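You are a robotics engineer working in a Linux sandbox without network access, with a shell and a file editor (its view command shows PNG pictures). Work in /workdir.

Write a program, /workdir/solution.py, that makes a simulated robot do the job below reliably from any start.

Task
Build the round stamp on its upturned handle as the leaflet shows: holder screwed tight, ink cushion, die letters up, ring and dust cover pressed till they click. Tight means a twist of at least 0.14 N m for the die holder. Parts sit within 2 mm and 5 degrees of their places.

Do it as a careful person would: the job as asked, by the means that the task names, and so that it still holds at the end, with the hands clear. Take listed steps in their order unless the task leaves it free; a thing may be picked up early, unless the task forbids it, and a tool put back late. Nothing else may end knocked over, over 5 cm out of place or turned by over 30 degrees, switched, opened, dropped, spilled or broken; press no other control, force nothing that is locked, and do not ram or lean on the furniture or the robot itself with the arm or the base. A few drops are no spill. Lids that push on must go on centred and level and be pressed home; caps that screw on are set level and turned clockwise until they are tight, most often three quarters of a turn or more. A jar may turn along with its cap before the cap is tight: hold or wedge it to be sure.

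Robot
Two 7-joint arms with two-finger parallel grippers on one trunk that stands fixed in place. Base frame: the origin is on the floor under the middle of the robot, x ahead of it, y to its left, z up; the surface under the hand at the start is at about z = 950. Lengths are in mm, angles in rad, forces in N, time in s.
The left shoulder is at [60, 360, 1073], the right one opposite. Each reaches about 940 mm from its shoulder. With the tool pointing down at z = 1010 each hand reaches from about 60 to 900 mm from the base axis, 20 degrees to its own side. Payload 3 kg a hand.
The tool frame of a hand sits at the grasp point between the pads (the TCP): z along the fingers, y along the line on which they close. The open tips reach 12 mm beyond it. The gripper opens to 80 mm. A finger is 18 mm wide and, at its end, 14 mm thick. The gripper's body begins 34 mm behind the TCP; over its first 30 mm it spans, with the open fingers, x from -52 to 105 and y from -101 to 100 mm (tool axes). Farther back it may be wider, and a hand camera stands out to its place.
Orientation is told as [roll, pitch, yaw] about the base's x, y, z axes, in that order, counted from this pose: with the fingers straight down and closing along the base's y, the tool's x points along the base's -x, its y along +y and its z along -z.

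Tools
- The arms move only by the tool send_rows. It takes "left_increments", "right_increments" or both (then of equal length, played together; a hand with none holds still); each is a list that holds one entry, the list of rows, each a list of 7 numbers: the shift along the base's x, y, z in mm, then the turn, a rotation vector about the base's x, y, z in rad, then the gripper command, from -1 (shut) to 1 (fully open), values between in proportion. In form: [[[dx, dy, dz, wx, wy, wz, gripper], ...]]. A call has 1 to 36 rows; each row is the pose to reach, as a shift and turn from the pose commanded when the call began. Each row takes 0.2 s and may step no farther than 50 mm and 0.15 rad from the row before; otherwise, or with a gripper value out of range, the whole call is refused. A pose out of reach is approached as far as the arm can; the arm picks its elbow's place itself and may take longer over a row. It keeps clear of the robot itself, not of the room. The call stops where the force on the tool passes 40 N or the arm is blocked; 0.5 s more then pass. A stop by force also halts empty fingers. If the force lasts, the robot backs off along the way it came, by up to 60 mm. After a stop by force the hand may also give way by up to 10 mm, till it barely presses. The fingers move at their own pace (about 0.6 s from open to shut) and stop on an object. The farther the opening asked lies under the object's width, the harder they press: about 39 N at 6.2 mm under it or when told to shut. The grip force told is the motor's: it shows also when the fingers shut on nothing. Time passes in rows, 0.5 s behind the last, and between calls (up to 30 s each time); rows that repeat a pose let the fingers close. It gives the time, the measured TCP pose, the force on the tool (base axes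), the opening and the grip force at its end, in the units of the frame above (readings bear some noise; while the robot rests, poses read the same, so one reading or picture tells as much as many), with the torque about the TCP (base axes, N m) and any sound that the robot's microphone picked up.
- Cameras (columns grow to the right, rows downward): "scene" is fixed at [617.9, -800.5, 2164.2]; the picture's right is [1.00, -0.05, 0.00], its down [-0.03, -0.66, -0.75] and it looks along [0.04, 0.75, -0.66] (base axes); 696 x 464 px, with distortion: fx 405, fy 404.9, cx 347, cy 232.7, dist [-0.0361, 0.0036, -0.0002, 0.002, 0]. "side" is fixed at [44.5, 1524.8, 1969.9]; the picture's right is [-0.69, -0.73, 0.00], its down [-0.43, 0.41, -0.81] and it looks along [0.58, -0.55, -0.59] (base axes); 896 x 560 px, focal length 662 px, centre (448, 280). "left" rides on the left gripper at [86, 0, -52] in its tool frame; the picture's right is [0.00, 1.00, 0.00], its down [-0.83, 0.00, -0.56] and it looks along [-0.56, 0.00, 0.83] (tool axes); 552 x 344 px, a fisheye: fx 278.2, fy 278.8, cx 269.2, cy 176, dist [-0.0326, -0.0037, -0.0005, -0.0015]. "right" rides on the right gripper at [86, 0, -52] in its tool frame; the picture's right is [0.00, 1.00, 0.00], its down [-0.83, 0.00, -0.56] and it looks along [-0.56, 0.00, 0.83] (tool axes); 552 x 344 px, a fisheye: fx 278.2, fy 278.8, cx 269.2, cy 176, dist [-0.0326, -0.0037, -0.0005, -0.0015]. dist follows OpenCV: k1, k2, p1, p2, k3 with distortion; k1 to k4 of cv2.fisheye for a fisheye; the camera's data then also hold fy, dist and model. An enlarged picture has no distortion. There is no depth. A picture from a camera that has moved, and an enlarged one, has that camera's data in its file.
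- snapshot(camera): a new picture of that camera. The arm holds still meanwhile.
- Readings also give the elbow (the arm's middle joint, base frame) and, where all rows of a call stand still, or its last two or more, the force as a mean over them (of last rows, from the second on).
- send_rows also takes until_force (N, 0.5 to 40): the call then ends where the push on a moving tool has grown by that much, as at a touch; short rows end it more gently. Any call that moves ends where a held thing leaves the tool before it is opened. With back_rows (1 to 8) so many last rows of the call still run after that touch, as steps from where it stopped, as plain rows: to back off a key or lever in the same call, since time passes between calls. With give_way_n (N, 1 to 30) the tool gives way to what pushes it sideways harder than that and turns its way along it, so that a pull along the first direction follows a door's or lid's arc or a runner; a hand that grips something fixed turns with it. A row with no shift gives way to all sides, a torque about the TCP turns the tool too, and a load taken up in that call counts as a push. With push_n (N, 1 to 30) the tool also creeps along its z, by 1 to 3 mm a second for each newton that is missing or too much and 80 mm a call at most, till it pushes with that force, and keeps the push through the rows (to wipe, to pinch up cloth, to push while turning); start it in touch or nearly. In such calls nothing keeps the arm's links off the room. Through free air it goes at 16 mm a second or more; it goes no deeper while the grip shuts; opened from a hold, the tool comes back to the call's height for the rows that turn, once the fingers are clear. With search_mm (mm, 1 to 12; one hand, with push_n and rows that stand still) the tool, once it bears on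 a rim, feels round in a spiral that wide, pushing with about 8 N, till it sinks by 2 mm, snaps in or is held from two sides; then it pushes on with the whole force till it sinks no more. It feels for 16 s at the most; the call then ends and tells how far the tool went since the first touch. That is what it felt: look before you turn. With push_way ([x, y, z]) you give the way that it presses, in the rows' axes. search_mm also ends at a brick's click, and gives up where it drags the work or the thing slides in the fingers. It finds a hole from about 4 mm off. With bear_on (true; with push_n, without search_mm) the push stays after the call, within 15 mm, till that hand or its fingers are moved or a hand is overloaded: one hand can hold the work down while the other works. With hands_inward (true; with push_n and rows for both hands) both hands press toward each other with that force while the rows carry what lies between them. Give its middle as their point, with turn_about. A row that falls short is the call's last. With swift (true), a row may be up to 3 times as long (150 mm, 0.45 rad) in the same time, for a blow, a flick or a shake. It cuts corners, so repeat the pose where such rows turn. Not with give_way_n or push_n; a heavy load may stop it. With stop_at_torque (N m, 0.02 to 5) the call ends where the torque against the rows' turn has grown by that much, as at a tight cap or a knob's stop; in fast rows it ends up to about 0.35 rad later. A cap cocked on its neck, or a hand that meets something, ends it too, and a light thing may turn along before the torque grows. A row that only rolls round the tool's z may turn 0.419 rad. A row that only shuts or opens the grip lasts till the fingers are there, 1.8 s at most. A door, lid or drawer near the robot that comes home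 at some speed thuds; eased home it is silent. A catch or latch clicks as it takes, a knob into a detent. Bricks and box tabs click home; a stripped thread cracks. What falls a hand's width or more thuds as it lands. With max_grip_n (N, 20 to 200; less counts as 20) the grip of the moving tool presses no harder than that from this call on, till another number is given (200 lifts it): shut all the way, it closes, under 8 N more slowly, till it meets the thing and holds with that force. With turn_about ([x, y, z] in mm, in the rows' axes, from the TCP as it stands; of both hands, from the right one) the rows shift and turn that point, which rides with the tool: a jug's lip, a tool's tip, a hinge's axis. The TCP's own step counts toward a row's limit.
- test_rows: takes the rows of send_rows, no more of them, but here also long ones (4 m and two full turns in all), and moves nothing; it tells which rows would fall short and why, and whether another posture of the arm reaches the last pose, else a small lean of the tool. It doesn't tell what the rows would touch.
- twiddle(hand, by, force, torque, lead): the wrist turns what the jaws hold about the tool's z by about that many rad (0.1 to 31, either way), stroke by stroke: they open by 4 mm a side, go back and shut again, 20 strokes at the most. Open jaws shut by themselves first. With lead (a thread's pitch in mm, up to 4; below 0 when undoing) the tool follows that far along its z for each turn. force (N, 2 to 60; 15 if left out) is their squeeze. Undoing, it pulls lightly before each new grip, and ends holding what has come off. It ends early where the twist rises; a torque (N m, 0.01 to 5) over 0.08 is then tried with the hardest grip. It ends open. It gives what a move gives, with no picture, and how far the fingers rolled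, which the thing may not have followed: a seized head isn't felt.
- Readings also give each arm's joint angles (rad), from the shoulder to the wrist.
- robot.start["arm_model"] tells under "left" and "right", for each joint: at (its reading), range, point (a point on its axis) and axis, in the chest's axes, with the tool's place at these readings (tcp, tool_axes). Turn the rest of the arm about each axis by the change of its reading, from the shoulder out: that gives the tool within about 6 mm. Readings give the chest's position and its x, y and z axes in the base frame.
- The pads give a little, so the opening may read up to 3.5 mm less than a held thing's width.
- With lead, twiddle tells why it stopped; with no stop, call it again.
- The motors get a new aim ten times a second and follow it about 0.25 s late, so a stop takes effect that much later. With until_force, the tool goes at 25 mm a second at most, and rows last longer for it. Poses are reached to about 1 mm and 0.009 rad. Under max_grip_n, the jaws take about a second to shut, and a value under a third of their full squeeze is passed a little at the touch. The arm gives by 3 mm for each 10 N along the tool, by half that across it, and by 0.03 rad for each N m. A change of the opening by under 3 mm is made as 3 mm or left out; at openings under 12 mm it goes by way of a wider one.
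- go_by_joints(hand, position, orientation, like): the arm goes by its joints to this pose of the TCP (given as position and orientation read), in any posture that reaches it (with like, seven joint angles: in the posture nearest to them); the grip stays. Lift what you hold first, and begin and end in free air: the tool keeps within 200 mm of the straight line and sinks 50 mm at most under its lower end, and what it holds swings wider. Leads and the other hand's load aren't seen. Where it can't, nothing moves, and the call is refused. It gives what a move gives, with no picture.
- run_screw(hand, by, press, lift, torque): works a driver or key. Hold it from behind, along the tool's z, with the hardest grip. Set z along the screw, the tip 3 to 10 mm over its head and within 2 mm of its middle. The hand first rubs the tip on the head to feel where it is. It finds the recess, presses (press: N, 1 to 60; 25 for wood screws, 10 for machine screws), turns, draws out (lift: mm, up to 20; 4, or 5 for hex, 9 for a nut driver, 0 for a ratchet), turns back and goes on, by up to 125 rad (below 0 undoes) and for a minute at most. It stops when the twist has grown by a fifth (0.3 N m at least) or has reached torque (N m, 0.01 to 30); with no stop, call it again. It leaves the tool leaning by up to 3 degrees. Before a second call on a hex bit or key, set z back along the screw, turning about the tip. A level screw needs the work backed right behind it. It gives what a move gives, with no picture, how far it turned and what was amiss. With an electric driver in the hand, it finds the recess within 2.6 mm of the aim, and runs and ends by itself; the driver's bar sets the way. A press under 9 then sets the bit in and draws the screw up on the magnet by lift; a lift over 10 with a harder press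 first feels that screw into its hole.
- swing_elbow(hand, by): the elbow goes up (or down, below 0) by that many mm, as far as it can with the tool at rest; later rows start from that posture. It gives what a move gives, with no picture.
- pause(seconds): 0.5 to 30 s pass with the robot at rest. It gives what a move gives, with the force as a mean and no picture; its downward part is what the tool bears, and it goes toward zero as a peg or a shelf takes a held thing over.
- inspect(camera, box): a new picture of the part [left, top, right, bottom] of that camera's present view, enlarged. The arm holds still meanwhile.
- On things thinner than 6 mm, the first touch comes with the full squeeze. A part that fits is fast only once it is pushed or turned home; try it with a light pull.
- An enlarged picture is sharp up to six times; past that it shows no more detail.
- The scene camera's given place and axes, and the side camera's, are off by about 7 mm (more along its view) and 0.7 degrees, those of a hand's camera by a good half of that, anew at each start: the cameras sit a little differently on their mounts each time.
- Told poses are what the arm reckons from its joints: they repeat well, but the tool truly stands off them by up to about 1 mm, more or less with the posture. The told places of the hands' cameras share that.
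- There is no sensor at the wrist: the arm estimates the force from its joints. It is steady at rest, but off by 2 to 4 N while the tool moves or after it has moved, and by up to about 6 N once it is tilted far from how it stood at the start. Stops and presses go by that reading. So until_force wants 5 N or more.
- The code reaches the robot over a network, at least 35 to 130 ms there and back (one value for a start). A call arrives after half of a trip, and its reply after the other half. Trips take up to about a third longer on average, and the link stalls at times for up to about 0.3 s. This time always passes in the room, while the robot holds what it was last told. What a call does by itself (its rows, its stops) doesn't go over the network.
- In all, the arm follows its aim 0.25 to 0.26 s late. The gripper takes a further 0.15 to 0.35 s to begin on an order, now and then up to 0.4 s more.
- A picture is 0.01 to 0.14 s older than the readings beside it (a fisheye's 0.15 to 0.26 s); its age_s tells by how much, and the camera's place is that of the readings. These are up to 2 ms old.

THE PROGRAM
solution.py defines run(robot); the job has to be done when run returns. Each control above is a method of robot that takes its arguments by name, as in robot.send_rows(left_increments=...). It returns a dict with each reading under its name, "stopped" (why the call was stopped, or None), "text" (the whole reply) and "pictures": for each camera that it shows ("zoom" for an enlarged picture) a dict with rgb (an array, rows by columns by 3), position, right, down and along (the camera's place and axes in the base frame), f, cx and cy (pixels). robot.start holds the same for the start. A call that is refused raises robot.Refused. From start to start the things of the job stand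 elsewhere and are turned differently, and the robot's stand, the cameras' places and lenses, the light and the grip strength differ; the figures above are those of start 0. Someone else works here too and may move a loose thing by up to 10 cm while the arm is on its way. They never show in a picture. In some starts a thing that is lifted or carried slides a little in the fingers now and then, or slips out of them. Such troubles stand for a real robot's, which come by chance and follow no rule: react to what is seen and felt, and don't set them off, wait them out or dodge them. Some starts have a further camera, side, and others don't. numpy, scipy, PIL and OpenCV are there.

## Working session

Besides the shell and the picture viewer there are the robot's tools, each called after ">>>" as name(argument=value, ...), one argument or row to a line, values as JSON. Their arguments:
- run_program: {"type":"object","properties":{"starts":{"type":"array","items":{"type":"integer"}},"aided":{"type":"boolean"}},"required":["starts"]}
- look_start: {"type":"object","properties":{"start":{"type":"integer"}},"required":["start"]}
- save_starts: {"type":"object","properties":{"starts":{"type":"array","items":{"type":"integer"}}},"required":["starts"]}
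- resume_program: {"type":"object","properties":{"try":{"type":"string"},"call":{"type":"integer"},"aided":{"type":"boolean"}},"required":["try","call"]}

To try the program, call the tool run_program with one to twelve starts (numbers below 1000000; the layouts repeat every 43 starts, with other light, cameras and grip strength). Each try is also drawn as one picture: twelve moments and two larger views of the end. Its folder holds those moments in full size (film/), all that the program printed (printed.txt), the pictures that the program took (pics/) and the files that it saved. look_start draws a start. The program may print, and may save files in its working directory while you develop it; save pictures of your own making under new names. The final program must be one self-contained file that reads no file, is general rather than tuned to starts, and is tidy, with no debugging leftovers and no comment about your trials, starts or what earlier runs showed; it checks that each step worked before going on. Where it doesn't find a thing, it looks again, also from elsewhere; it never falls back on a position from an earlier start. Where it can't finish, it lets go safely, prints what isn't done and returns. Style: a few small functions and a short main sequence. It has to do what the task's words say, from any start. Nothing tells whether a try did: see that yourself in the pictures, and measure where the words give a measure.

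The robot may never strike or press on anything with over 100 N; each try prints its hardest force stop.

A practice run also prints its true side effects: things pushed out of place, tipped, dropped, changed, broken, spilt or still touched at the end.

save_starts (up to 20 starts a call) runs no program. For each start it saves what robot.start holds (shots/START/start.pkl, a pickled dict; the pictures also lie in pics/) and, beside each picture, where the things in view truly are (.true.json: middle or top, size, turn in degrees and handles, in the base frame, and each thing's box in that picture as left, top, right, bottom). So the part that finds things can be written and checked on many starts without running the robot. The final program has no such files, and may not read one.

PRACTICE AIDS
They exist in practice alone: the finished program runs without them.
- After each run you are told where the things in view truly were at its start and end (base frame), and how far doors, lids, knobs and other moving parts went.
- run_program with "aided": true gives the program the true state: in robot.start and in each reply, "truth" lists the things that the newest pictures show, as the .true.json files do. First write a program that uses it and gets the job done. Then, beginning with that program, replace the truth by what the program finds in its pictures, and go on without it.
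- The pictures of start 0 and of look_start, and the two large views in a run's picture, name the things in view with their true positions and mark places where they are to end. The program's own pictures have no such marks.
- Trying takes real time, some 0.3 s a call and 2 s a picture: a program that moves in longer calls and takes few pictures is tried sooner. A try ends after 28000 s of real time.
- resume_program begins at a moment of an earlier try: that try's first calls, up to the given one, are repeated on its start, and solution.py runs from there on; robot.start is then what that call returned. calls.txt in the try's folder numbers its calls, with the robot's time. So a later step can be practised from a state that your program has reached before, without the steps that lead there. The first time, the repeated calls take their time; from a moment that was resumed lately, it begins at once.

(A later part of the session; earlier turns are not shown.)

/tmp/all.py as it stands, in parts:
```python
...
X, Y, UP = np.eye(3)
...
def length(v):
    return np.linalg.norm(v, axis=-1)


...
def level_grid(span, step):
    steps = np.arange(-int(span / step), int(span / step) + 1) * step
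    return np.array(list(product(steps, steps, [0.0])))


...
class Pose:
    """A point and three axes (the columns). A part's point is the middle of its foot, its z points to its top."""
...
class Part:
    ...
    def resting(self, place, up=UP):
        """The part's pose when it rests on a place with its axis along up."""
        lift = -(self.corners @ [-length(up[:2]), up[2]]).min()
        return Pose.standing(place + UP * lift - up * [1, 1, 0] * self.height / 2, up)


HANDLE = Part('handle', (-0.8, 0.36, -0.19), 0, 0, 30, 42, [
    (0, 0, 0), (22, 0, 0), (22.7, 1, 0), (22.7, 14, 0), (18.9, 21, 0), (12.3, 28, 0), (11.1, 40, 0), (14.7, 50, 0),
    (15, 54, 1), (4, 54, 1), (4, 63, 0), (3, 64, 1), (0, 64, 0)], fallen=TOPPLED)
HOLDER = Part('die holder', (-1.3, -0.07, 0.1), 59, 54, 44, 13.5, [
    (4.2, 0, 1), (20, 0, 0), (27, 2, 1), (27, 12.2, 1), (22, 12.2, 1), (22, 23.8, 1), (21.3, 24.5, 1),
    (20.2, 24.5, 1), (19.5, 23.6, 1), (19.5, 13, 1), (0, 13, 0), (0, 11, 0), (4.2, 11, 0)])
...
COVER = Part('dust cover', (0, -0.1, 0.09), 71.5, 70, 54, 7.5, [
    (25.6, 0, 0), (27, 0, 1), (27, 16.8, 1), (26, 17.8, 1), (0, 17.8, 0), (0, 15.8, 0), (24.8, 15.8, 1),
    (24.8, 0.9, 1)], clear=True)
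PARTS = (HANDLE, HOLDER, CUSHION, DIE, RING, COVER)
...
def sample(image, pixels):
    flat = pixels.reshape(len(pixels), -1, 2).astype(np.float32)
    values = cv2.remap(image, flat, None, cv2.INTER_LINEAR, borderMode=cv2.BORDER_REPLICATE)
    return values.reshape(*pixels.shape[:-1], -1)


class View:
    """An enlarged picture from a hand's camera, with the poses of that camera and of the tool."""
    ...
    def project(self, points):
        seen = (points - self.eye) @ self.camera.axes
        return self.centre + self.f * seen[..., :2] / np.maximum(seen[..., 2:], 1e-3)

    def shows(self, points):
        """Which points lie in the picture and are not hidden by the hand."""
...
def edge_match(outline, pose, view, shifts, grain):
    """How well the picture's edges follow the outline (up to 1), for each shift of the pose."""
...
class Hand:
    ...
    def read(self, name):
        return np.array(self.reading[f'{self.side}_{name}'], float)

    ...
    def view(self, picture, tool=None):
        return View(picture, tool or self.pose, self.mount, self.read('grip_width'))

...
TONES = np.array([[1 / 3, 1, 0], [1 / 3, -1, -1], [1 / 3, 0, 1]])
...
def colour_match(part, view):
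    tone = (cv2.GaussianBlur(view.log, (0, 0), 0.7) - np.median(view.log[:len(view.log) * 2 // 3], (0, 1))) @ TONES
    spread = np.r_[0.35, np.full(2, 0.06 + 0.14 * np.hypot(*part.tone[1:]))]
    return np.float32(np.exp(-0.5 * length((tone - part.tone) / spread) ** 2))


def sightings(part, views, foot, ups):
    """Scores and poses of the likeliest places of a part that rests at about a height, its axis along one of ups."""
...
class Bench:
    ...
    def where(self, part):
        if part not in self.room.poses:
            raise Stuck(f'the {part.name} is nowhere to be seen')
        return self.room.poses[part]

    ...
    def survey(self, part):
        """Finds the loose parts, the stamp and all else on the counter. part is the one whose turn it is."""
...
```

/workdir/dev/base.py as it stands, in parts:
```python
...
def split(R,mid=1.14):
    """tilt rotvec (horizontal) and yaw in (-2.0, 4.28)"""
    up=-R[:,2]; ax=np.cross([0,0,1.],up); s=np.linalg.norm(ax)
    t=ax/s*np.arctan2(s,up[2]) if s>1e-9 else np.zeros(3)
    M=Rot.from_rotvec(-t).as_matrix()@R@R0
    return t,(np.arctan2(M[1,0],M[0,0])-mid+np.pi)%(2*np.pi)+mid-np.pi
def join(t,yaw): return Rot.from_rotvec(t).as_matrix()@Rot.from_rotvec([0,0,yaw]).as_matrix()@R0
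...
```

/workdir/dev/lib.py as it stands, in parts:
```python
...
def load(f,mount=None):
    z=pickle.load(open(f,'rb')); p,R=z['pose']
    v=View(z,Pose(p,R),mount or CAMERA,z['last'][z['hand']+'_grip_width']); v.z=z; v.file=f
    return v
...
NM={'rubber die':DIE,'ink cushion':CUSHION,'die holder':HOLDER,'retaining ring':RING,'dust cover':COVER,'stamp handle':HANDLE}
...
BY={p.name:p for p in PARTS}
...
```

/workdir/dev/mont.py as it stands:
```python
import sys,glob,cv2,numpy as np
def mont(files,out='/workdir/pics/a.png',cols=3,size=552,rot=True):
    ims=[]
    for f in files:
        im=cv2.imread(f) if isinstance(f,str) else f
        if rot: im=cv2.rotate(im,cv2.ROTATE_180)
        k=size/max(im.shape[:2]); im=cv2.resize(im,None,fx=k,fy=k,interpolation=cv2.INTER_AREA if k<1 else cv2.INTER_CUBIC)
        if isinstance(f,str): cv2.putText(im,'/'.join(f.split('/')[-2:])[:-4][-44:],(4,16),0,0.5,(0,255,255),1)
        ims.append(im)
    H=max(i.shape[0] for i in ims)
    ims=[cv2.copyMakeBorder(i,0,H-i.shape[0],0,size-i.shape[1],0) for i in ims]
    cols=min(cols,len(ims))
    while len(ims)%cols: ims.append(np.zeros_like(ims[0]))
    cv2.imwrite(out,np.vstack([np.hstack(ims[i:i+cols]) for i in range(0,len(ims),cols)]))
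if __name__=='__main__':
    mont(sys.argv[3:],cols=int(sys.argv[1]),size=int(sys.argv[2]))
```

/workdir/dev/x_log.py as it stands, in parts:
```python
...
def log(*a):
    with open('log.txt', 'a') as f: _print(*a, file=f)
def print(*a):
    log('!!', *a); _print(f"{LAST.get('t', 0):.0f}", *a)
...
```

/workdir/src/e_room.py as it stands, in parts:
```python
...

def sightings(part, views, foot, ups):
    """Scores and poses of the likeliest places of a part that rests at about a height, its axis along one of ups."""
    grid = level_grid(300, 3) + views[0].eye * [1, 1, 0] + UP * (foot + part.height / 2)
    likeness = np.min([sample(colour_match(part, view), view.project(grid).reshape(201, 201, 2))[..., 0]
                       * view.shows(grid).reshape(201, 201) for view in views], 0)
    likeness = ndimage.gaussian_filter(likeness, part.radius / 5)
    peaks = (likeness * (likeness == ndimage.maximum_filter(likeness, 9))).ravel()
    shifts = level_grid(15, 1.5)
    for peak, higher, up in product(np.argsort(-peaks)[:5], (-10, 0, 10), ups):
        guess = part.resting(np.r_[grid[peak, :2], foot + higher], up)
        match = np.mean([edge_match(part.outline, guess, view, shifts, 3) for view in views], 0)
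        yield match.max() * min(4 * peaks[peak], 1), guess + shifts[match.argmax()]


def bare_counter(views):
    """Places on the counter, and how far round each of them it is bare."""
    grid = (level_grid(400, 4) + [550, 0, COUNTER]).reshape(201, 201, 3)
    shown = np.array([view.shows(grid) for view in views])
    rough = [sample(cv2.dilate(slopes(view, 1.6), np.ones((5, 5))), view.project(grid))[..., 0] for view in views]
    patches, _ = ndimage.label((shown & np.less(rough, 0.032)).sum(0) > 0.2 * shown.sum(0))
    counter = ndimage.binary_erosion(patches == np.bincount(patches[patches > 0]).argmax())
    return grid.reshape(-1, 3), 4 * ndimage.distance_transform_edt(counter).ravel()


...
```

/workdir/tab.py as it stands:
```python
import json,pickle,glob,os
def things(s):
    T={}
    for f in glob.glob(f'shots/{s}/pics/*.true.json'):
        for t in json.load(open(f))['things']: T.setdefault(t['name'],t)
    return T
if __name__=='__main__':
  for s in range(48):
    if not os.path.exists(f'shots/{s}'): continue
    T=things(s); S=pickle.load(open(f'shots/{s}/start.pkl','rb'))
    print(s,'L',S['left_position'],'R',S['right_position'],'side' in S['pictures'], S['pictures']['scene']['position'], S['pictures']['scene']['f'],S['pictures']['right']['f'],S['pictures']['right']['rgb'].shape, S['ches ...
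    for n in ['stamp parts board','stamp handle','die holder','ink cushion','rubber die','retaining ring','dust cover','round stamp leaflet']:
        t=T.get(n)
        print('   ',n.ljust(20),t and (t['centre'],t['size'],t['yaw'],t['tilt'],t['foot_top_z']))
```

```bash
cd /workdir; cat dev/lib.py; cat > dev/v1.py <<'E'
import sys,pickle,numpy as np,cv2
d=pickle.load(open(sys.argv[1],'rb'))
ims=[cv2.resize(v['pic']['rgb'],None,fx=.6,fy=.6,interpolation=cv2.INTER_AREA) for s in d['stations'] for v in s]
print(ims[0].shape)
im=np.vstack([np.hstack(ims[i*4:i*4+4]) for i in range(4)])
cv2.imwrite('pics/a.png',im[...,::-1])
E
python3 dev/v1.py runs/030_start4/062_survey.pkl; cat runs/030_start6/log.txt | cut -c1-220 | grep -v "^ *[0-9.]* [lr]   send"
```

```text
import sys,glob,pickle,os,time
sys.path.insert(0,'/workdir/dev'); sys.path.insert(0,'/workdir')
from mont import mont
from tab import things
exec(compile(''.join(open(f).read() for f in sorted(glob.glob('/workdir/src/*.py'))),'/tmp/all.py','exec'))
open('/tmp/all.py','w').write(''.join(open(f).read() for f in sorted(glob.glob('/workdir/src/*.py'))))
np.set_printoptions(precision=2,suppress=True,linewidth=200)
def load(f,mount=None):
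    z=pickle.load(open(f,'rb')); p,R=z['pose']
    v=View(z,Pose(p,R),mount or CAMERA,z['last'][z['hand']+'_grip_width']); v.z=z; v.file=f
    return v
def draw(v,outline,pose,rad=38,size=552,masked=True,gamma=0.7,label='',centre=None):
    P,D,W=outline(pose.inverse()(v.eye)); P=pose(P); c=P.mean(0) if centre is None else centre
    u=v.project(c); k=v.f*rad/((c-v.eye)@v.camera.z)/(size/2)
    M=np.array([[k,0,u[0]-k*size/2],[0,k,u[1]-k*size/2]])
    im=cv2.warpAffine(v.z['rgb'][...,::-1],M,(size,size),flags=cv2.INTER_CUBIC|cv2.WARP_INVERSE_MAP)
    im=((im/255.)**gamma*255).astype(np.uint8)
    sh=v.shows(P) if masked else W>0
    for q,w,s in zip((v.project(P)-M[:,2])/k,W,sh):
        cv2.circle(im,(int(q[0]*16),int(q[1]*16)),18,(0,0,255) if not s else (0,255,0) if w==1 else (0,255,255),-1,cv2.LINE_AA,4)
    im=cv2.rotate(im,cv2.ROTATE_180); cv2.putText(im,label,(3,14),0,0.45,(255,255,255),1); return im
def survey(run):
    D=pickle.load(open(run+'/survey.pkl','rb')); M={}
    for d in D:
        if d['kind']=='pads': s,M[d['side']]=camera_mount(d['pic']); assert s>0.75,(run,s)
    out={'wide':[],'mid':[],'pads':[]}
    for d in D:
        v=View(d['pic'],Pose(d['at'],d['axes']),M[d['side']],d['opening']); v.z=d['pic']; out[d['kind']].append(v)
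    return out
NM={'rubber die':DIE,'ink cushion':CUSHION,'die holder':HOLDER,'retaining ring':RING,'dust cover':COVER,'stamp handle':HANDLE}
def topmap(pts,T=None,k=1):
    Hm=np.zeros((950,1100)); i=((1100-pts[:,0])).astype(int); j=((650-pts[:,1])).astype(int); m=(i>=0)&(i<950)&(j>=0)&(j<1100)
    np.maximum.at(Hm,(i[m],j[m]),pts[m,2]); Hm=cv2.dilate(Hm,np.ones((3,3)))
    im=cv2.applyColorMap((np.sqrt(np.clip((Hm-945)/290,0,1))*255).astype(np.uint8),cv2.COLORMAP_JET); im[Hm==0]=0; im[(Hm>0)&(Hm<940)]=(255,0,255)
    for n,t in (T or {}).items():
        if 'size' not in t: continue
        c=t['centre']; r=((650-c[1],1100-c[0]),(t['size'][0],t['size'][1]) if n in NM else (t['size'][0],t['size'][1]),-t['yaw']-90); cv2.polylines(im,[cv2.boxPoints(r).astype(int)],True,(255,255,255),1)
    return im
BY={p.name:p for p in PARTS}
def shot(f):
    d=pickle.load(open(f,'rb')); tool=Pose(d['at'],d['axes'])
    v=View(d['pic'],ORIGIN if d['kind']=='hold' else tool,Pose(*d['mount']),d['opening']); v.z=d['pic']; v.d=d; v.true_tool=tool
    return v,BY[d['part']],Pose(*d['res']) if d['res'] else None
(331, 331, 3)
  44.0 survey handle=[662. 111. 951.]/1 holder=[678.  17. 958.]/4 cushion=[637. -87. 968.]/3 die=[ 628. -166.  970.]/1 ring=[759. -48. 959.]/1
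  77.8 l #19 look handle share [0.12] the handle is not where it was
!! the handle is not where it was; looking again
  80.0 l   back from [ 662.1  112.5 1065.1]
 120.6 survey handle=[570.  81. 950.]/0 holder=[678.  17. 957.]/1 cushion=[637. -87. 968.]/3 die=[ 628. -167.  969.]/1 ring=[759. -48. 959.]/1
 147.6 l #36 look handle share [0.8] at=[568.02  79.74 950.14] d=[-1.46 -1.23 -0.35] tilt=0.0 err=[0.02 0.74 0.14] ttilt=0
 155.8 l grip handle [ 568.    79.5 1004.7] lean [0. 0.] yaw=-1.57 w 27.9 F [ 2.9  0.6 -3.7] 
 159.7 l #37 hold handle share [0.85] off=[-0.32  0.12 -0.3 ] z=[-0.  0. -1.] w=27.9 err=[ 0.61 -0.2   0.1 ] ttilt=0 
 167.2 l   back from [ 350.7  -52.3 1004.8]
 168.5 l #38 look handle share [0.78] at=[350.66 -52.33 949.87] d=[-0.05  0.37 -0.43] tilt=0.0 err=[ 0.66 -0.33 -0.13] ttilt=0
 168.5 == handle True stamp [350.66 -52.33 949.87]
 172.2 l #39 look die holder share [0.83] at=[675.54  14.9  958.94] d=[-1.76 -1.95  1.55] tilt=0.0 err=[ 0.54 -0.1   0.19] ttilt=0
 180.6 l grip die holder [675.6  14.8 985.3] lean [ 0. -0.] yaw=-1.83 w 43.0 F [ 2.8 -0.4 -2.1] 
 184.9 l #40 hold die holder share [0.84] off=[-0.12  0.13  0.09] z=[ 0.  0. -1.] w=43.0 err=[ 0.33 -0.53  0.06] ttilt=0 
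 184.9 l #41 look handle share [0.87] at=[350.7  -52.52 950.19] d=[ 0.04 -0.19  0.32] tilt=0.0 err=[ 0.7  -0.52  0.19] ttilt=0
 194.0 l lower True (59, array([ 0.05, -0.64, 59.02]))
 194.0 l before handle [350.0, -53.0, 982.0] -85.0 holder [351.0, -53.0, 1021.0] 9.0 rel 94.0
 201.6 l   back from [ 351.   -53.8 1035. ]
 206.3 l #43 look die holder share [0.84] at=[ 351.27  -53.78 1008.54] d=[ 0.51 -0.62  4.34] tilt=0.0 err=[ 0.27  0.22 -0.21] ttilt=0
 215.5 l grip die holder [ 351.4  -53.9 1035.4] lean [ 0. -0.] yaw=0.58 w 43.0 F [ 3.2  0.4 -1.3] 
 221.1 l stroke handle [353.0, -56.0, 982.0] -90.0 holder [353.0, -56.0, 1020.0] 10.0 rel 100.0
 233.1 l grip die holder [ 351.8  -54.2 1032.6] lean [ 0. -0.] yaw=0.57 w 43.0 F [ 2.6 -0.8 -1.9] 
 238.8 l stroke handle [353.0, -56.0, 982.0] -91.0 holder [353.0, -56.0, 1019.0] 101.0 rel 192.0
 250.8 l grip die holder [ 352.4  -55.1 1032.4] lean [-0. -0.] yaw=0.57 w 43.0 F [ 3.8 -0.4 -0.1] 
 256.3 l stroke handle [355.0, -58.0, 982.0] -95.0 holder [355.0, -58.0, 1018.0] -168.0 rel 287.0
 269.2 l grip die holder [ 354.1  -55.6 1031.3] lean [-0.  0.] yaw=0.58 w 43.0 F [ 3.6 -3.   0.3] 
 274.8 l stroke handle [355.0, -57.0, 982.0] -97.0 holder [355.0, -57.0, 1017.0] -77.0 rel 20.0
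 289.2 l grip die holder [ 354.3  -55.  1028.6] lean [0. 0.] yaw=0.57 w 60.1 F [ 2.4 -0.5  0. ] the fingers did not get a proper hold of the die holder
!! the fingers did not get a proper hold of the die holder; looking again
 291.2 l   back from [ 354.3  -55.  1028.7]
 332.3 survey holder=[ 677. -295.  999.]/10 cushion=[636. -86. 968.]/3 die=[ 628. -166.  970.]/1 ring=[759. -48. 959.]/1 cover=[ 742. -208.  955.]/14
!! the handle is nowhere to be seen; looking again
 394.7 survey holder=[ 353.  -53. 1002.]/8 cushion=[636. -87. 968.]/3 die=[ 628. -167.  969.]/0 ring=[759. -48. 959.]/1 cover=[ 746. -213.  948.]/15
 426.4 r #80 look die holder share [0.87] at=[ 353.03  -54.73 1005.65] d=[-1.07  0.77  1.46] tilt=0.0 err=[0.03 0.27 0.9 ] ttilt=0
 436.0 r grip die holder [ 353.1  -55.1 1032.4] lean [-0.  0.] yaw=3.98 w 43.0 F [-0.2  0.7  0.4] 
 441.6 r stroke handle [354.0, -53.0, 982.0] -105.0 holder [354.0, -53.0, 1016.0] 8.0 rel 113.0
 453.1 r grip die holder [ 353.3  -54.7 1029.3] lean [0. 0.] yaw=3.97 w 42.8 F [-0.8  0.8  1.1] 
 458.8 r stroke handle [356.0, -53.0, 982.0] -4.0 holder [356.0, -53.0, 1016.0] 99.0 rel 103.0
 470.7 r grip die holder [ 353.1  -55.3 1030.2] lean [-0. -0.] yaw=3.97 w 42.8 F [0.5 0.1 0.9] 
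 476.3 r stroke handle [356.0, -53.0, 982.0] 87.0 holder [356.0, -53.0, 1016.0] -170.0 rel 103.0
 489.5 r grip die holder [ 353.7  -54.8 1029.3] lean [0.   0.01] yaw=3.98 w 59.6 F [ 0.8 -0.2 -0.7] the fingers did not get a proper hold of the die holder
!! the fingers did not get a proper hold of the die holder; looking again
 491.5 r   back from [ 353.7  -54.8 1029.3]
 533.5 survey holder=[ 354.  -52. 1001.]/9 cushion=[637. -87. 968.]/2 die=[ 628. -167.  969.]/1 ring=[759. -48. 959.]/1 cover=[ 744. -209.  954.]/11 handle=[354. -54. 953.]/12
 559.1 r #100 look die holder share [0.87] at=[ 353.31  -55.   1004.71] d=[-0.19 -0.1   0.52] tilt=0.0 err=[ 0.31 -0.    0.96] ttilt=0
 569.1 r grip die holder [ 352.9  -54.7 1031.4] lean [-0.  0.] yaw=3.98 w 42.8 F [1.3 0.6 0.3] 
 574.6 r stroke handle [355.0, -53.0, 982.0] -178.0 holder [355.0, -53.0, 1016.0] -77.0 rel 101.0
 586.6 r grip die holder [ 353.   -53.8 1029.8] lean [-0. -0.] yaw=3.98 w 42.7 F [ 1.8 -0.7  0.9] 
 592.1 r stroke handle [355.0, -53.0, 982.0] -87.0 holder [355.0, -53.0, 1016.0] 15.0 rel 102.0
 603.6 r grip die holder [ 353.   -53.6 1030.6] lean [-0.01 -0.  ] yaw=3.97 w 42.7 F [ 0.8  1.9 -1. ] 
 609.3 r stroke handle [355.0, -53.0, 982.0] 4.0 holder [355.0, -53.0, 1016.0] 105.0 rel 101.0
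 621.2 r grip die holder [ 353.8  -54.  1030.9] lean [ 0. -0.] yaw=3.98 w 42.7 F [-0.1  0.2  0.3] 
 626.8 r stroke handle [357.0, -54.0, 982.0] 95.0 holder [357.0, -54.0, 1016.0] -164.0 rel 101.0
 640.0 r grip die holder [ 354.2  -54.8 1029.3] lean [-0. -0.] yaw=3.97 w 59.9 F [ 0.6 -1.5  0. ] the fingers did not get a proper hold of the die holder
!! the fingers did not get a proper hold of the die holder; looking again
 642.0 r   back from [ 354.2  -54.8 1029.3]
 683.8 survey holder=[ 706. -313.  947.]/3 cushion=[637. -87. 967.]/2 die=[ 628. -166.  969.]/2 ring=[759. -48. 959.]/1 cover=[ 744. -210.  952.]/6
!! the handle is nowhere to be seen; looking again
 743.6 survey holder=[ 356.  -54. 1002.]/6 cushion=[637. -87. 968.]/3 die=[ 628. -167.  969.]/1 ring=[759. -48. 959.]/1 handle=[356. -56. 953.]/14
 768.6 r #137 look die holder share [0.87] at=[ 355.56  -56.14 1004.85] d=[ 1.06 -1.84  0.66] tilt=0.0 err=[ 0.56 -0.14  1.1 ] ttilt=0
 778.6 r grip die holder [ 355.7  -55.9 1031. ] lean [ 0. -0.] yaw=3.97 w 42.7 F [-0.3 -0.9  0.2] 
 784.2 r stroke handle [359.0, -55.0, 982.0] -172.0 holder [359.0, -55.0, 1016.0] -73.0 rel 99.0
 795.7 r grip die holder [ 356.   -55.6 1029.6] lean [-0.  0.] yaw=3.96 w 42.7 F [ 0.6  0.1 -0.1] 
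 801.2 r stroke handle [358.0, -54.0, 982.0] -83.0 holder [357.0, -54.0, 1016.0] 17.0 rel 100.0
 813.5 r grip die holder [ 355.5  -56.  1029.7] lean [ 0.01 -0.  ] yaw=3.97 w 42.7 F [-0.2  0.1 -2.2] 
 819.0 r stroke handle [358.0, -55.0, 982.0] 9.0 holder [358.0, -55.0, 1016.0] 107.0 rel 98.0
 830.5 r grip die holder [ 356.2  -55.2 1029.2] lean [0. 0.] yaw=3.97 w 42.8 F [ 0.9 -0.9  1.7] 
 836.1 r stroke handle [359.0, -55.0, 982.0] 102.0 holder [359.0, -55.0, 1016.0] -160.0 rel 98.0
 847.6 r grip die holder [ 356.3  -55.1 1029.6] lean [ 0. -0.] yaw=3.97 w 42.8 F [1.1 0.6 2.1] 
 853.1 r stroke handle [358.0, -54.0, 982.0] -169.0 holder [358.0, -54.0, 1016.0] -71.0 rel 98.0
 864.9 r grip die holder [ 356.6  -55.4 1030.7] lean [-0.  0.] yaw=3.97 w 42.8 F [-0.2 -1.   0.8] 
 870.5 r stroke handle [359.0, -53.0, 982.0] -79.0 holder [359.0, -53.0, 1016.0] 18.0 rel 97.0
 884.3 r grip die holder [ 356.9  -55.  1027.5] lean [ 0. -0.] yaw=3.97 w 60.3 F [ 0.8  0.2 -0.1] the fingers did not get a proper hold of the die holder
!! the fingers did not get a proper hold of the die holder; looking again
 886.2 r   back from [ 356.9  -55.  1027.5]
 927.7 survey holder=[351. -72. 974.]/2 cushion=[637. -87. 968.]/2 die=[ 628. -166.  970.]/1 ring=[759. -48. 959.]/1 handle=[358. -52. 953.]/11
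 954.5 r #160 look die holder share [0.37 0.35] the die holder is not where it was
!! the die holder is not where it was; looking again
 954.5 == die holder False stamp [357.59 -52.43 950.  ]
!! Not built in: die holder, ink cushion, rubber die, retaining ring, dust cover
 957.2 r   back from [ 351.7  -71.7 1061.2]
```

View /workdir/pics/a.png

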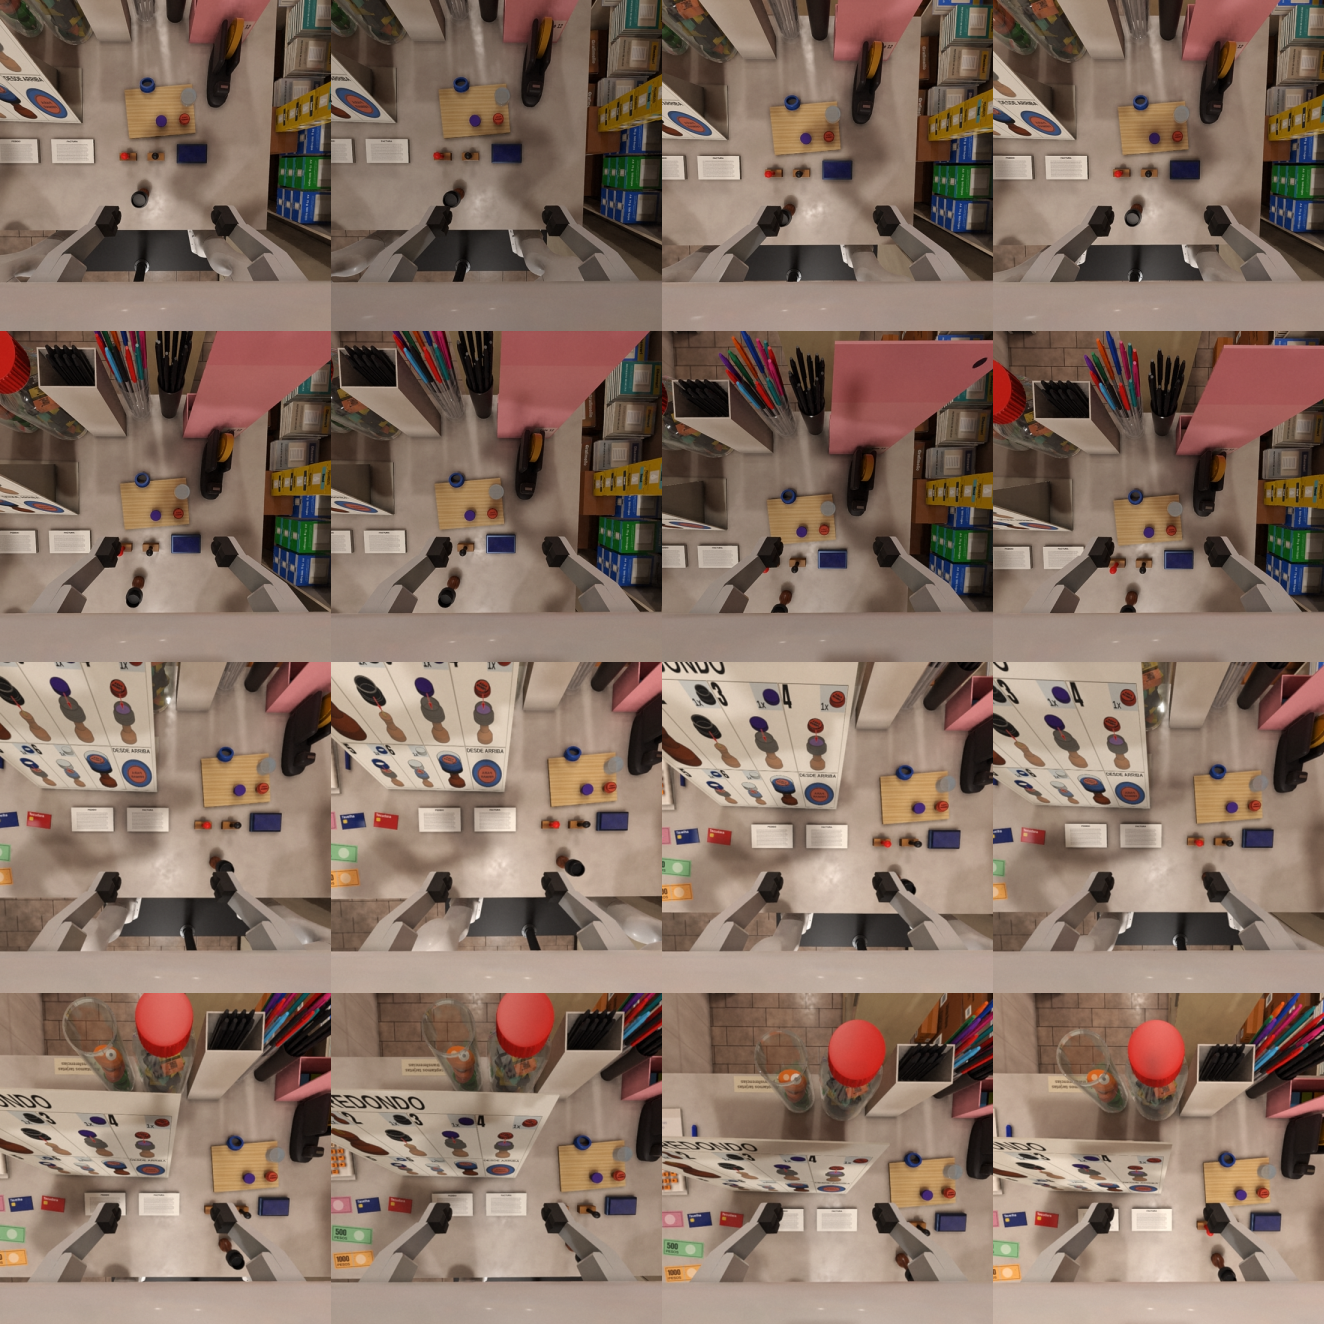

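```bash
cd /workdir; cat > dev/t17.py <<'E'
from lib import *
def loadsurvey(f):
    d=pickle.load(open(f,'rb'))
    st=[[View(v['pic'],Pose(v['at'],v['axes']),Pose(*v['mount']),v['opening']) for v in s] for s in d['stations']]
    return st,{BY[k]:v for k,v in d['sought'].items()},d['truth']
INV={v:k for k,v in NM.items()}
if __name__=='__main__':
  for f in sys.argv[1:]:
    st,sought,truth=loadsurvey(f); out=[]; t0=time.time()
    for part in sought:
        S=sorted((seen for some,rest in product(st,sought[part]) for seen in sightings(part,some,*rest)),key=first,reverse=True)
        c=np.array(truth[INV[part]]['centre'])
        good=[s for s,p in S if length(p(part.middle)-c)<15]; bad=[s for s,p in S if length((p(part.middle)-c))>=15]
        out.append(f"{part.name.split()[-1]} {max(good,default=0):.2f}/{max(bad,default=0):.2f}"+('!' if max(good,default=0)<max(bad+[0.35]) else ' '))
    print(f[5:-11],*out,f'{time.time()-t0:.0f}s')
E
python3 dev/t17.py runs/030_start*/*_survey.pkl
```

```text
030_start4/018 handle 0.73/0.63  holder 0.79/0.30  cushion 0.95/0.93  die 0.86/0.81  ring 0.79/0.77  cover 0.71/0.29  7s
030_start4/043 holder 0.76/0.66  cushion 0.94/0.93  die 0.86/0.82  ring 0.80/0.75  cover 0.67/0.30  handle 0.59/0.59  8s
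030_start4/062 holder 0.22/0.40! cushion 0.95/0.93  die 0.86/0.79  ring 0.81/0.79  cover 0.71/0.25  handle 0.29/0.38! 9s
030_start4/079 holder 0.26/0.37! cushion 0.95/0.93  die 0.87/0.81  ring 0.77/0.75  cover 0.71/0.22  handle 0.00/0.36! 8s
030_start4/096 holder 0.26/0.42! cushion 0.95/0.92  die 0.87/0.80  ring 0.80/0.78  cover 0.67/0.27  handle 0.54/0.58! 9s
030_start4/113 holder 0.19/0.25! cushion 0.95/0.93  die 0.87/0.80  ring 0.80/0.79  cover 0.00/0.26! handle 0.25/0.37! 8s
030_start4/129 holder 0.62/0.58  cushion 0.94/0.92  die 0.87/0.81  ring 0.76/0.74  cover 0.66/0.29  handle 0.59/0.55  9s
030_start6/018 handle 0.74/0.65  holder 0.80/0.40  cushion 0.95/0.93  die 0.88/0.82  ring 0.89/0.74  cover 0.00/0.25! 7s
030_start6/035 handle 0.67/0.62  holder 0.80/0.43  cushion 0.95/0.93  die 0.87/0.82  ring 0.73/0.72  cover 0.00/0.27! 8s
030_start6/063 holder 0.23/0.43! cushion 0.95/0.93  die 0.87/0.82  ring 0.90/0.69  cover 0.45/0.41  handle 0.12/0.32! 9s
030_start6/079 holder 0.76/0.68  cushion 0.95/0.93  die 0.87/0.83  ring 0.88/0.75  cover 0.47/0.42  handle 0.12/0.33! 9s
030_start6/099 holder 0.78/0.70  cushion 0.95/0.93  die 0.88/0.81  ring 0.69/0.24  cover 0.63/0.25  handle 0.35/0.33  9s
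030_start6/120 holder 0.26/0.42! cushion 0.95/0.93  die 0.86/0.81  ring 0.88/0.79  cover 0.46/0.39  handle 0.13/0.34! 9s
030_start6/136 holder 0.77/0.70  cushion 0.95/0.93  die 0.87/0.82  ring 0.88/0.86  cover 0.00/0.26! handle 0.36/0.35  8s
030_start6/159 holder 0.47/0.51! cushion 0.95/0.93  die 0.88/0.81  ring 0.74/0.40  cover 0.00/0.25! handle 0.39/0.37  8s
```

```bash
cd /workdir; cat > dev/v2.py <<'E'
from t17 import *
st,sought,truth=loadsurvey(sys.argv[1]); name=sys.argv[2]
part=[p for p in PARTS if p.name.endswith(name)][0]; t=truth[INV[part]]; c=np.array(t['centre']); print(t)
ims=[]
for v in sum(st,[]):
    u=v.project(c); k=v.f*60/((c-v.eye)@v.camera.z)/120
    im=cv2.warpAffine(np.uint8(np.exp(v.log)-19.5)[...,::-1],np.array([[k,0,u[0]-k*120],[0,k,u[1]-k*120]]),(240,240),flags=cv2.INTER_CUBIC|cv2.WARP_INVERSE_MAP)
    tone=(cv2.GaussianBlur(v.log,(0,0),2)-np.median(v.log[:len(v.log)*2//3],(0,1)))@TONES
    print(sample(np.float32(tone),u[None,None])[0,0],v.shows(c))
    ims.append(im)
cv2.imwrite('pics/a.png',np.vstack([np.hstack(ims[i*4:i*4+4]) for i in range(4)]))
E
python3 dev/v2.py runs/030_start6/018_survey.pkl cover; ls runs | tail -40; ls runs/*/survey.pkl | wc -l
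```

```text
{'name': 'dust cover', 'centre': [743.0, -211.0, 965.0], 'size': [54.0, 54.0, 18.0], 'yaw': 23.0, 'tilt': 13, 'foot_top_z': [948.0, 982.0]}
[-0.08 -0.05  0.09] True
[-0.05 -0.06  0.09] True
[-0.03 -0.09  0.07] True
[-0.06 -0.06  0.09] True
[ 0.06 -0.17  0.04] True
[ 0.08 -0.16  0.04] True
[ 0.08 -0.21  0.03] True
[ 0.07 -0.23  0.06] True
[-0.27 -0.09  0.09] True
[-0.28 -0.09  0.09] True
[-0.27 -0.09  0.09] True
[-0.24 -0.09  0.09] True
[-0.2  -0.1   0.08] True
[-0.24 -0.12  0.1 ] True
[-0.13 -0.15  0.11] True
[-0.1  -0.13  0.1 ] True
007_start2
008_start2
009_start45
010_start37
011_start37
012_start37
013_start37
014_start37
015_start37
016_start37
017_start0
018_start0
019_start0
019_start27
020_start1
020_start11
020_start14
020_start3
020_start5
020_start8
021_start8
022_start37
023_start37
024_start16
024_start2
024_start21
024_start27
024_start30
024_start34
024_start40
024_start9
025_start27
025_start37
026_start27
026_start37
027_start37
028_start37
029_start37
030_start4
030_start6
8
```

View /workdir/pics/a.png

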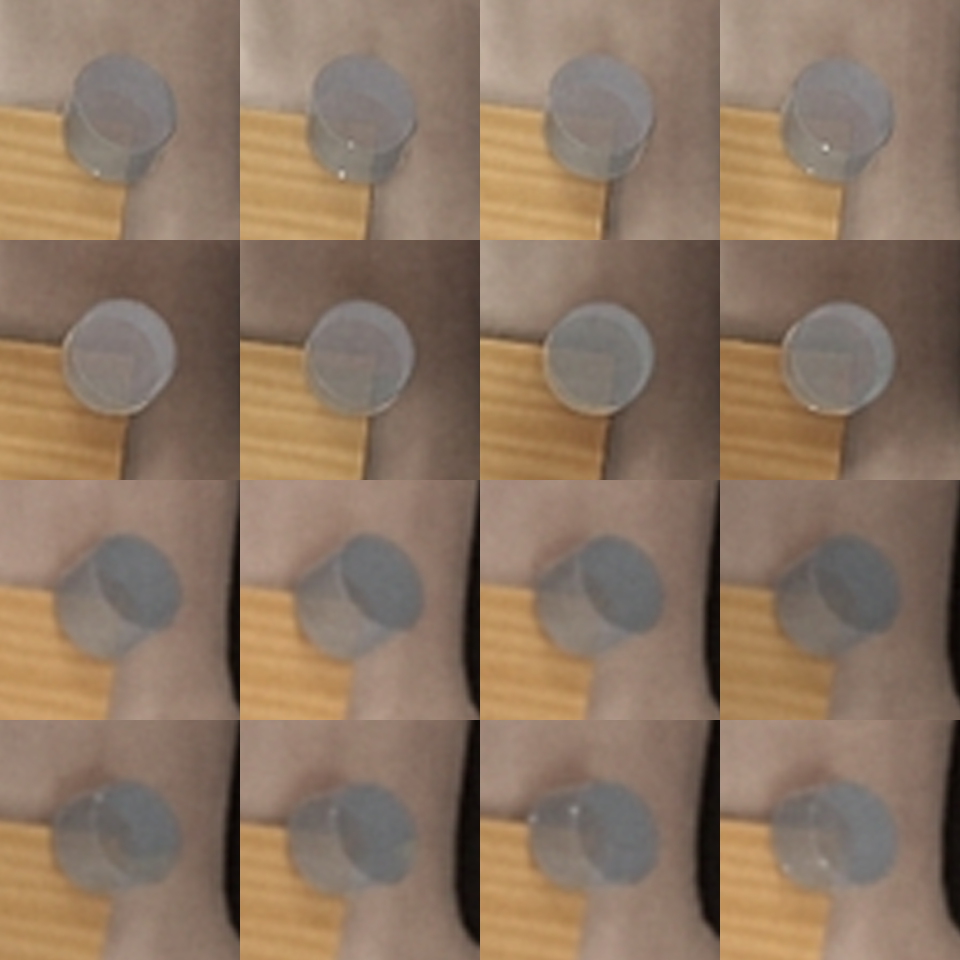

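```bash
cd /workdir; cat > dev/t18.py <<'E'
from t17 import *
import glob
def allsurveys():
    for f in sorted(glob.glob('runs/03*/*_survey.pkl')): yield f[5:-11],*loadsurvey(f)
def rank(part,views,foot,c):
    grid = level_grid(300, 3) + views[0].eye * [1, 1, 0] + UP * (foot + part.height / 2)
    shown=np.array([view.shows(grid).reshape(201,201) for view in views])
    col=np.array([sample(colour_match(part, view), view.project(grid).reshape(201, 201, 2))[..., 0] for view in views])
    likeness=np.where(shown,col,1).min(0)*(shown.sum(0)>=2)
    likeness = ndimage.gaussian_filter(likeness, part.radius / 5)
    peaks = (likeness * (likeness == ndimage.maximum_filter(likeness, 9))).ravel()
    o=np.argsort(-peaks)[:40]; d=abs(grid[o,:2]-c[:2]).max(1); k=np.flatnonzero(d<15)
    return f"{k[0]:2d}:{peaks[o[k[0]]]:.2f}" if len(k) else f"x{d.min():4.0f}  "
if __name__=='__main__':
  for n,st,sought,truth in allsurveys():
    print(n,*[p.name.split()[-1]+' '+' '.join(rank(p,s,truth[INV[p]]['centre'][2]-p.height/2 if truth[INV[p]]['centre'][2]>1000 else 960,np.array(truth[INV[p]]['centre'])) for s in st)+' |' for p in (COVER,HOLDER,HANDLE)])
E
python3 dev/t18.py
```

```text
030_start4/018 cover  1:0.54 x  27   x  85   x 152   | holder  1:0.37  2:0.07  1:0.49  0:0.34 | handle x  16   x  22    1:0.32  0:0.24 |
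030_start4/043 cover  0:0.67 x  16   x 103   x 145   | holder x  17    3:0.12  1:0.54 x 154   | handle x  26   x  30   x  27   x 135   |
030_start4/062 cover  1:0.55 x  20   x  88   x 153   | holder x  18   x  28   x  17   x  81   | handle x  24   x  28   x  25   x  57   |
030_start4/079 cover  0:0.55 x  53   x 118   x 147   | holder x  18   x  82    1:0.44 x 152   | handle x  27   x  43   x  27   x 125   |
030_start4/096 cover  0:0.67 x  25   x  78   x 124   | holder x  15   x  20    1:0.55 x 132   | handle x  24   x  32   x  29   x  87   |
030_start4/113 cover 10:0.44 x  33   x 111   x 148   | holder x  20   x  83   x  19   x 102   | handle x  26   x  50   x  28   x  74   |
030_start4/129 cover  0:0.65 x  64   x 113   x 154   | holder x  18   x  17    1:0.53 x 158   | handle x  27   x  17   x  28   x 137   |
030_start6/018 cover x  18   x  53   x 144   x 121   | holder  3:0.44  1:0.05  1:0.48  0:0.44 | handle  0:0.37 x  19    1:0.34  0:0.35 |
030_start6/035 cover x 108   x  56   x 164   x 141   | holder  2:0.44  2:0.06  1:0.47  0:0.46 | handle  0:0.33 x  15    1:0.36 x  16   |
030_start6/063 cover  4:0.51 x  90   x  51   x 114   | holder  2:0.11 x  27    1:0.55 x 122   | handle x  21   x  30   x  27   x  83   |
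030_start6/079 cover  0:0.69 x  46   x 104   x 145   | holder x  16   x  74    1:0.53 x 169   | handle x  25   x  29   x  29   x 154   |
030_start6/099 cover x  99   x  19   x 102   x 116   | holder  3:0.11 x  19    1:0.54 x 146   | handle x  30   x  28   x  27   x  76   |
030_start6/120 cover  0:0.74 x  28   x  65   x 108   | holder  3:0.10 x  73    1:0.48 x 130   | handle x  23   x  34   x  27   x 112   |
030_start6/136 cover x  25   x  54   x 111   x 151   | holder  4:0.08 x  22    1:0.52 x 131   | handle x  30   x  31   x  31   x 152   |
030_start6/159 cover x  89   x  30   x  54   x 181   | holder  2:0.11 x  17    1:0.55 x 126   | handle x  18   x  29   x  26   x  90   |
```

```bash
cd /workdir; cat > dev/v3.py <<'E'
from t17 import *
st,sought,truth=loadsurvey(sys.argv[1]); name=sys.argv[2]
part=[p for p in PARTS if p.name.endswith(name)][0]; t=truth[INV[part]]; c=np.array(t['centre']); print(t)
A=[];B=[]
for views in st:
    grid = level_grid(300, 3) + views[0].eye * [1, 1, 0] + UP * c[2]
    shown=np.array([view.shows(grid).reshape(201,201) for view in views])
    col=np.array([sample(colour_match(part, view), view.project(grid).reshape(201, 201, 2))[..., 0] for view in views])
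    likeness=np.where(shown,col,1).min(0)*(shown.sum(0)>=2)
    rgb=np.mean([np.exp(sample(v.log,v.project(grid).reshape(201,201,2)))-20 for v in views],0)
    f=lambda a:cv2.resize(np.uint8(a[::-1,::-1]),(402,402))
    A.append(f(rgb[...,::-1])); B.append(f(np.dstack([likeness*255]*3)))
cv2.imwrite('pics/a.png',np.vstack([np.hstack(A),np.hstack(B)]))
E
python3 dev/v3.py runs/030_start6/018_survey.pkl cover
```

```text
{'name': 'dust cover', 'centre': [743.0, -211.0, 965.0], 'size': [54.0, 54.0, 18.0], 'yaw': 23.0, 'tilt': 13, 'foot_top_z': [948.0, 982.0]}
```

View /workdir/pics/a.png

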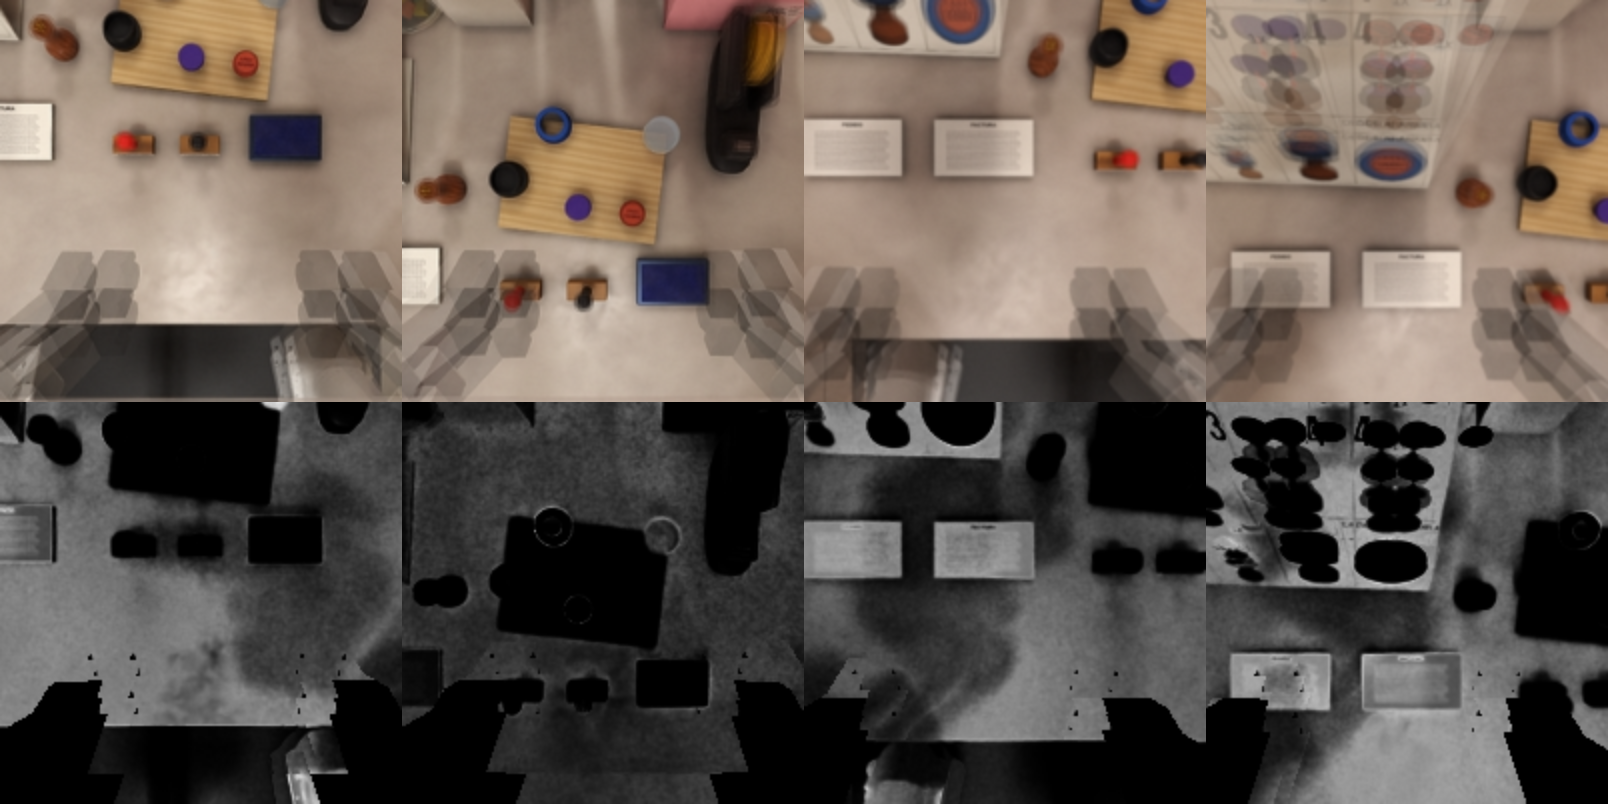

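```bash
cd /workdir; python3 - <<'E'
s=open('src/e_room.py').read()
a=s.index('def sightings('); b=s.index('def bare_counter')
s=s[:a]+'''def peaks(image, count):
    """The flat indices of an image's highest peaks."""
    return np.argsort(-(image * (image == ndimage.maximum_filter(image, 7))).ravel())[:count]


def sightings(part, views, foot, ups):
    """Scores and poses of the likeliest places of a part that rests at about a height, its axis along one of ups."""
    below, wide, narrow = np.r_[views[0].eye[:2], foot], level_grid(300, 4), level_grid(15, 1.5)
    grid = (below + wide + part.middle).reshape(151, 151, 3)
    shown = np.array([view.shows(grid) for view in views])
    colours = [sample(colour_match(part, view), view.project(grid))[..., 0] for view in views]
    likeness = ndimage.gaussian_filter(np.where(shown, colours, 1).min(0) * (shown.sum(0) > 1), part.radius / 7)
    credit = np.minimum(4 * likeness, 1)
    rims = np.reshape([edge_match(part.outline, part.resting(below), view, wide, 5) for view in views], shown.shape)
    for peak in {*peaks(likeness, 3), *peaks((rims * shown).sum(0) * credit, 4)}:
        for higher, up in product((-10, 0, 10), ups):
            guess = part.resting(below + wide[peak] + UP * higher, up)
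            match = np.mean([edge_match(part.outline, guess, view, narrow, 3) for view in views], 0)
            yield match.max() * credit.flat[peak], guess + narrow[match.argmax()]


'''+s[b:]
open('src/e_room.py','w').write(s)
s=open('dev/t17.py').read()
s=s.replace("if length((p(part.middle)-c))>=15]","if length((p(part.middle)-c))>=45]")
s=s.replace("    st,sought,truth=loadsurvey(f);","    st,sought,truth=loadsurvey(f) if f.endswith('_survey.pkl') else old(f);")
s=s.replace("INV=","""def old(f):
    S=survey(os.path.dirname(f)); v=S['mid']; import json
    n=int(os.path.dirname(f).split('start')[1])
    return [v[i:i+4] for i in range(0,len(v),4)],{p:[(960,[UP])] for p in PARTS},things(n)
INV=""")
open('dev/t17.py','w').write(s)
E
cat dev/tab.py | head -20; grep -n "survey(" dev/t1[0-5].py | head
```

```text
dev/t10.py:4:    S=survey(run); W=S['wide']; T=things(int(run.split('start')[1])); st=[S['wide'][i:i+4] for i in range(0,16,4)]
dev/t11.py:7:    k=int(run.split('start')[1]); S=survey(run); T=things(k); st=[S['wide'][i:i+4] for i in range(0,16,4)]cat: dev/tab.py: No such file or directory
```

```bash
cd /workdir; (python3 dev/t17.py runs/030_start4/*_survey.pkl > /tmp/o1 &  python3 dev/t17.py runs/030_start6/*_survey.pkl > /tmp/o2; wait); cat /tmp/o1 /tmp/o2
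```

```text
030_start4/018 handle 0.73/0.37  holder 0.79/0.43  cushion 0.94/0.04  die 0.86/0.34  ring 0.79/0.36  cover 0.83/0.49  20s
030_start4/043 holder 0.77/0.65  cushion 0.95/0.05  die 0.86/0.30  ring 0.80/0.35  cover 0.83/0.53  handle 0.63/0.35  24s
030_start4/062 holder 0.55/0.44  cushion 0.95/0.05  die 0.86/0.31  ring 0.81/0.36  cover 0.84/0.50  handle 0.57/0.39  23s
030_start4/079 holder 0.58/0.60! cushion 0.95/0.03  die 0.87/0.36  ring 0.77/0.34  cover 0.80/0.71  handle 0.28/0.36! 23s
030_start4/096 holder 0.80/0.68  cushion 0.94/0.04  die 0.88/0.31  ring 0.79/0.36  cover 0.83/0.45  handle 0.55/0.36  20s
030_start4/113 holder 0.23/0.42! cushion 0.95/0.03  die 0.87/0.32  ring 0.80/0.35  cover 0.82/0.60  handle 0.27/0.37! 23s
030_start4/129 holder 0.76/0.64  cushion 0.94/0.04  die 0.86/0.31  ring 0.76/0.35  cover 0.80/0.69  handle 0.69/0.36  24s
030_start6/018 handle 0.74/0.33  holder 0.81/0.45  cushion 0.95/0.06  die 0.88/0.34  ring 0.89/0.36  cover 0.57/0.38  20s
030_start6/035 handle 0.68/0.32  holder 0.80/0.43  cushion 0.95/0.05  die 0.88/0.34  ring 0.75/0.34  cover 0.68/0.34  19s
030_start6/063 holder 0.57/0.66! cushion 0.95/0.07  die 0.87/0.35  ring 0.90/0.39  cover 0.45/0.38  handle 0.68/0.34  23s
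030_start6/079 holder 0.77/0.68  cushion 0.95/0.06  die 0.88/0.33  ring 0.88/0.34  cover 0.47/0.66! handle 0.44/0.34  22s
030_start6/099 holder 0.78/0.63  cushion 0.95/0.07  die 0.87/0.38  ring 0.72/0.36  cover 0.60/0.39  handle 0.59/0.34  21s
030_start6/120 holder 0.77/0.70  cushion 0.95/0.05  die 0.86/0.36  ring 0.89/0.38  cover 0.46/0.41  handle 0.38/0.34  22s
030_start6/136 holder 0.77/0.64  cushion 0.95/0.05  die 0.87/0.33  ring 0.88/0.36  cover 0.49/0.45  handle 0.64/0.33  24s
030_start6/159 holder 0.77/0.66  cushion 0.95/0.06  die 0.88/0.32  ring 0.76/0.41  cover 0.48/0.39  handle 0.66/0.33  21s
```

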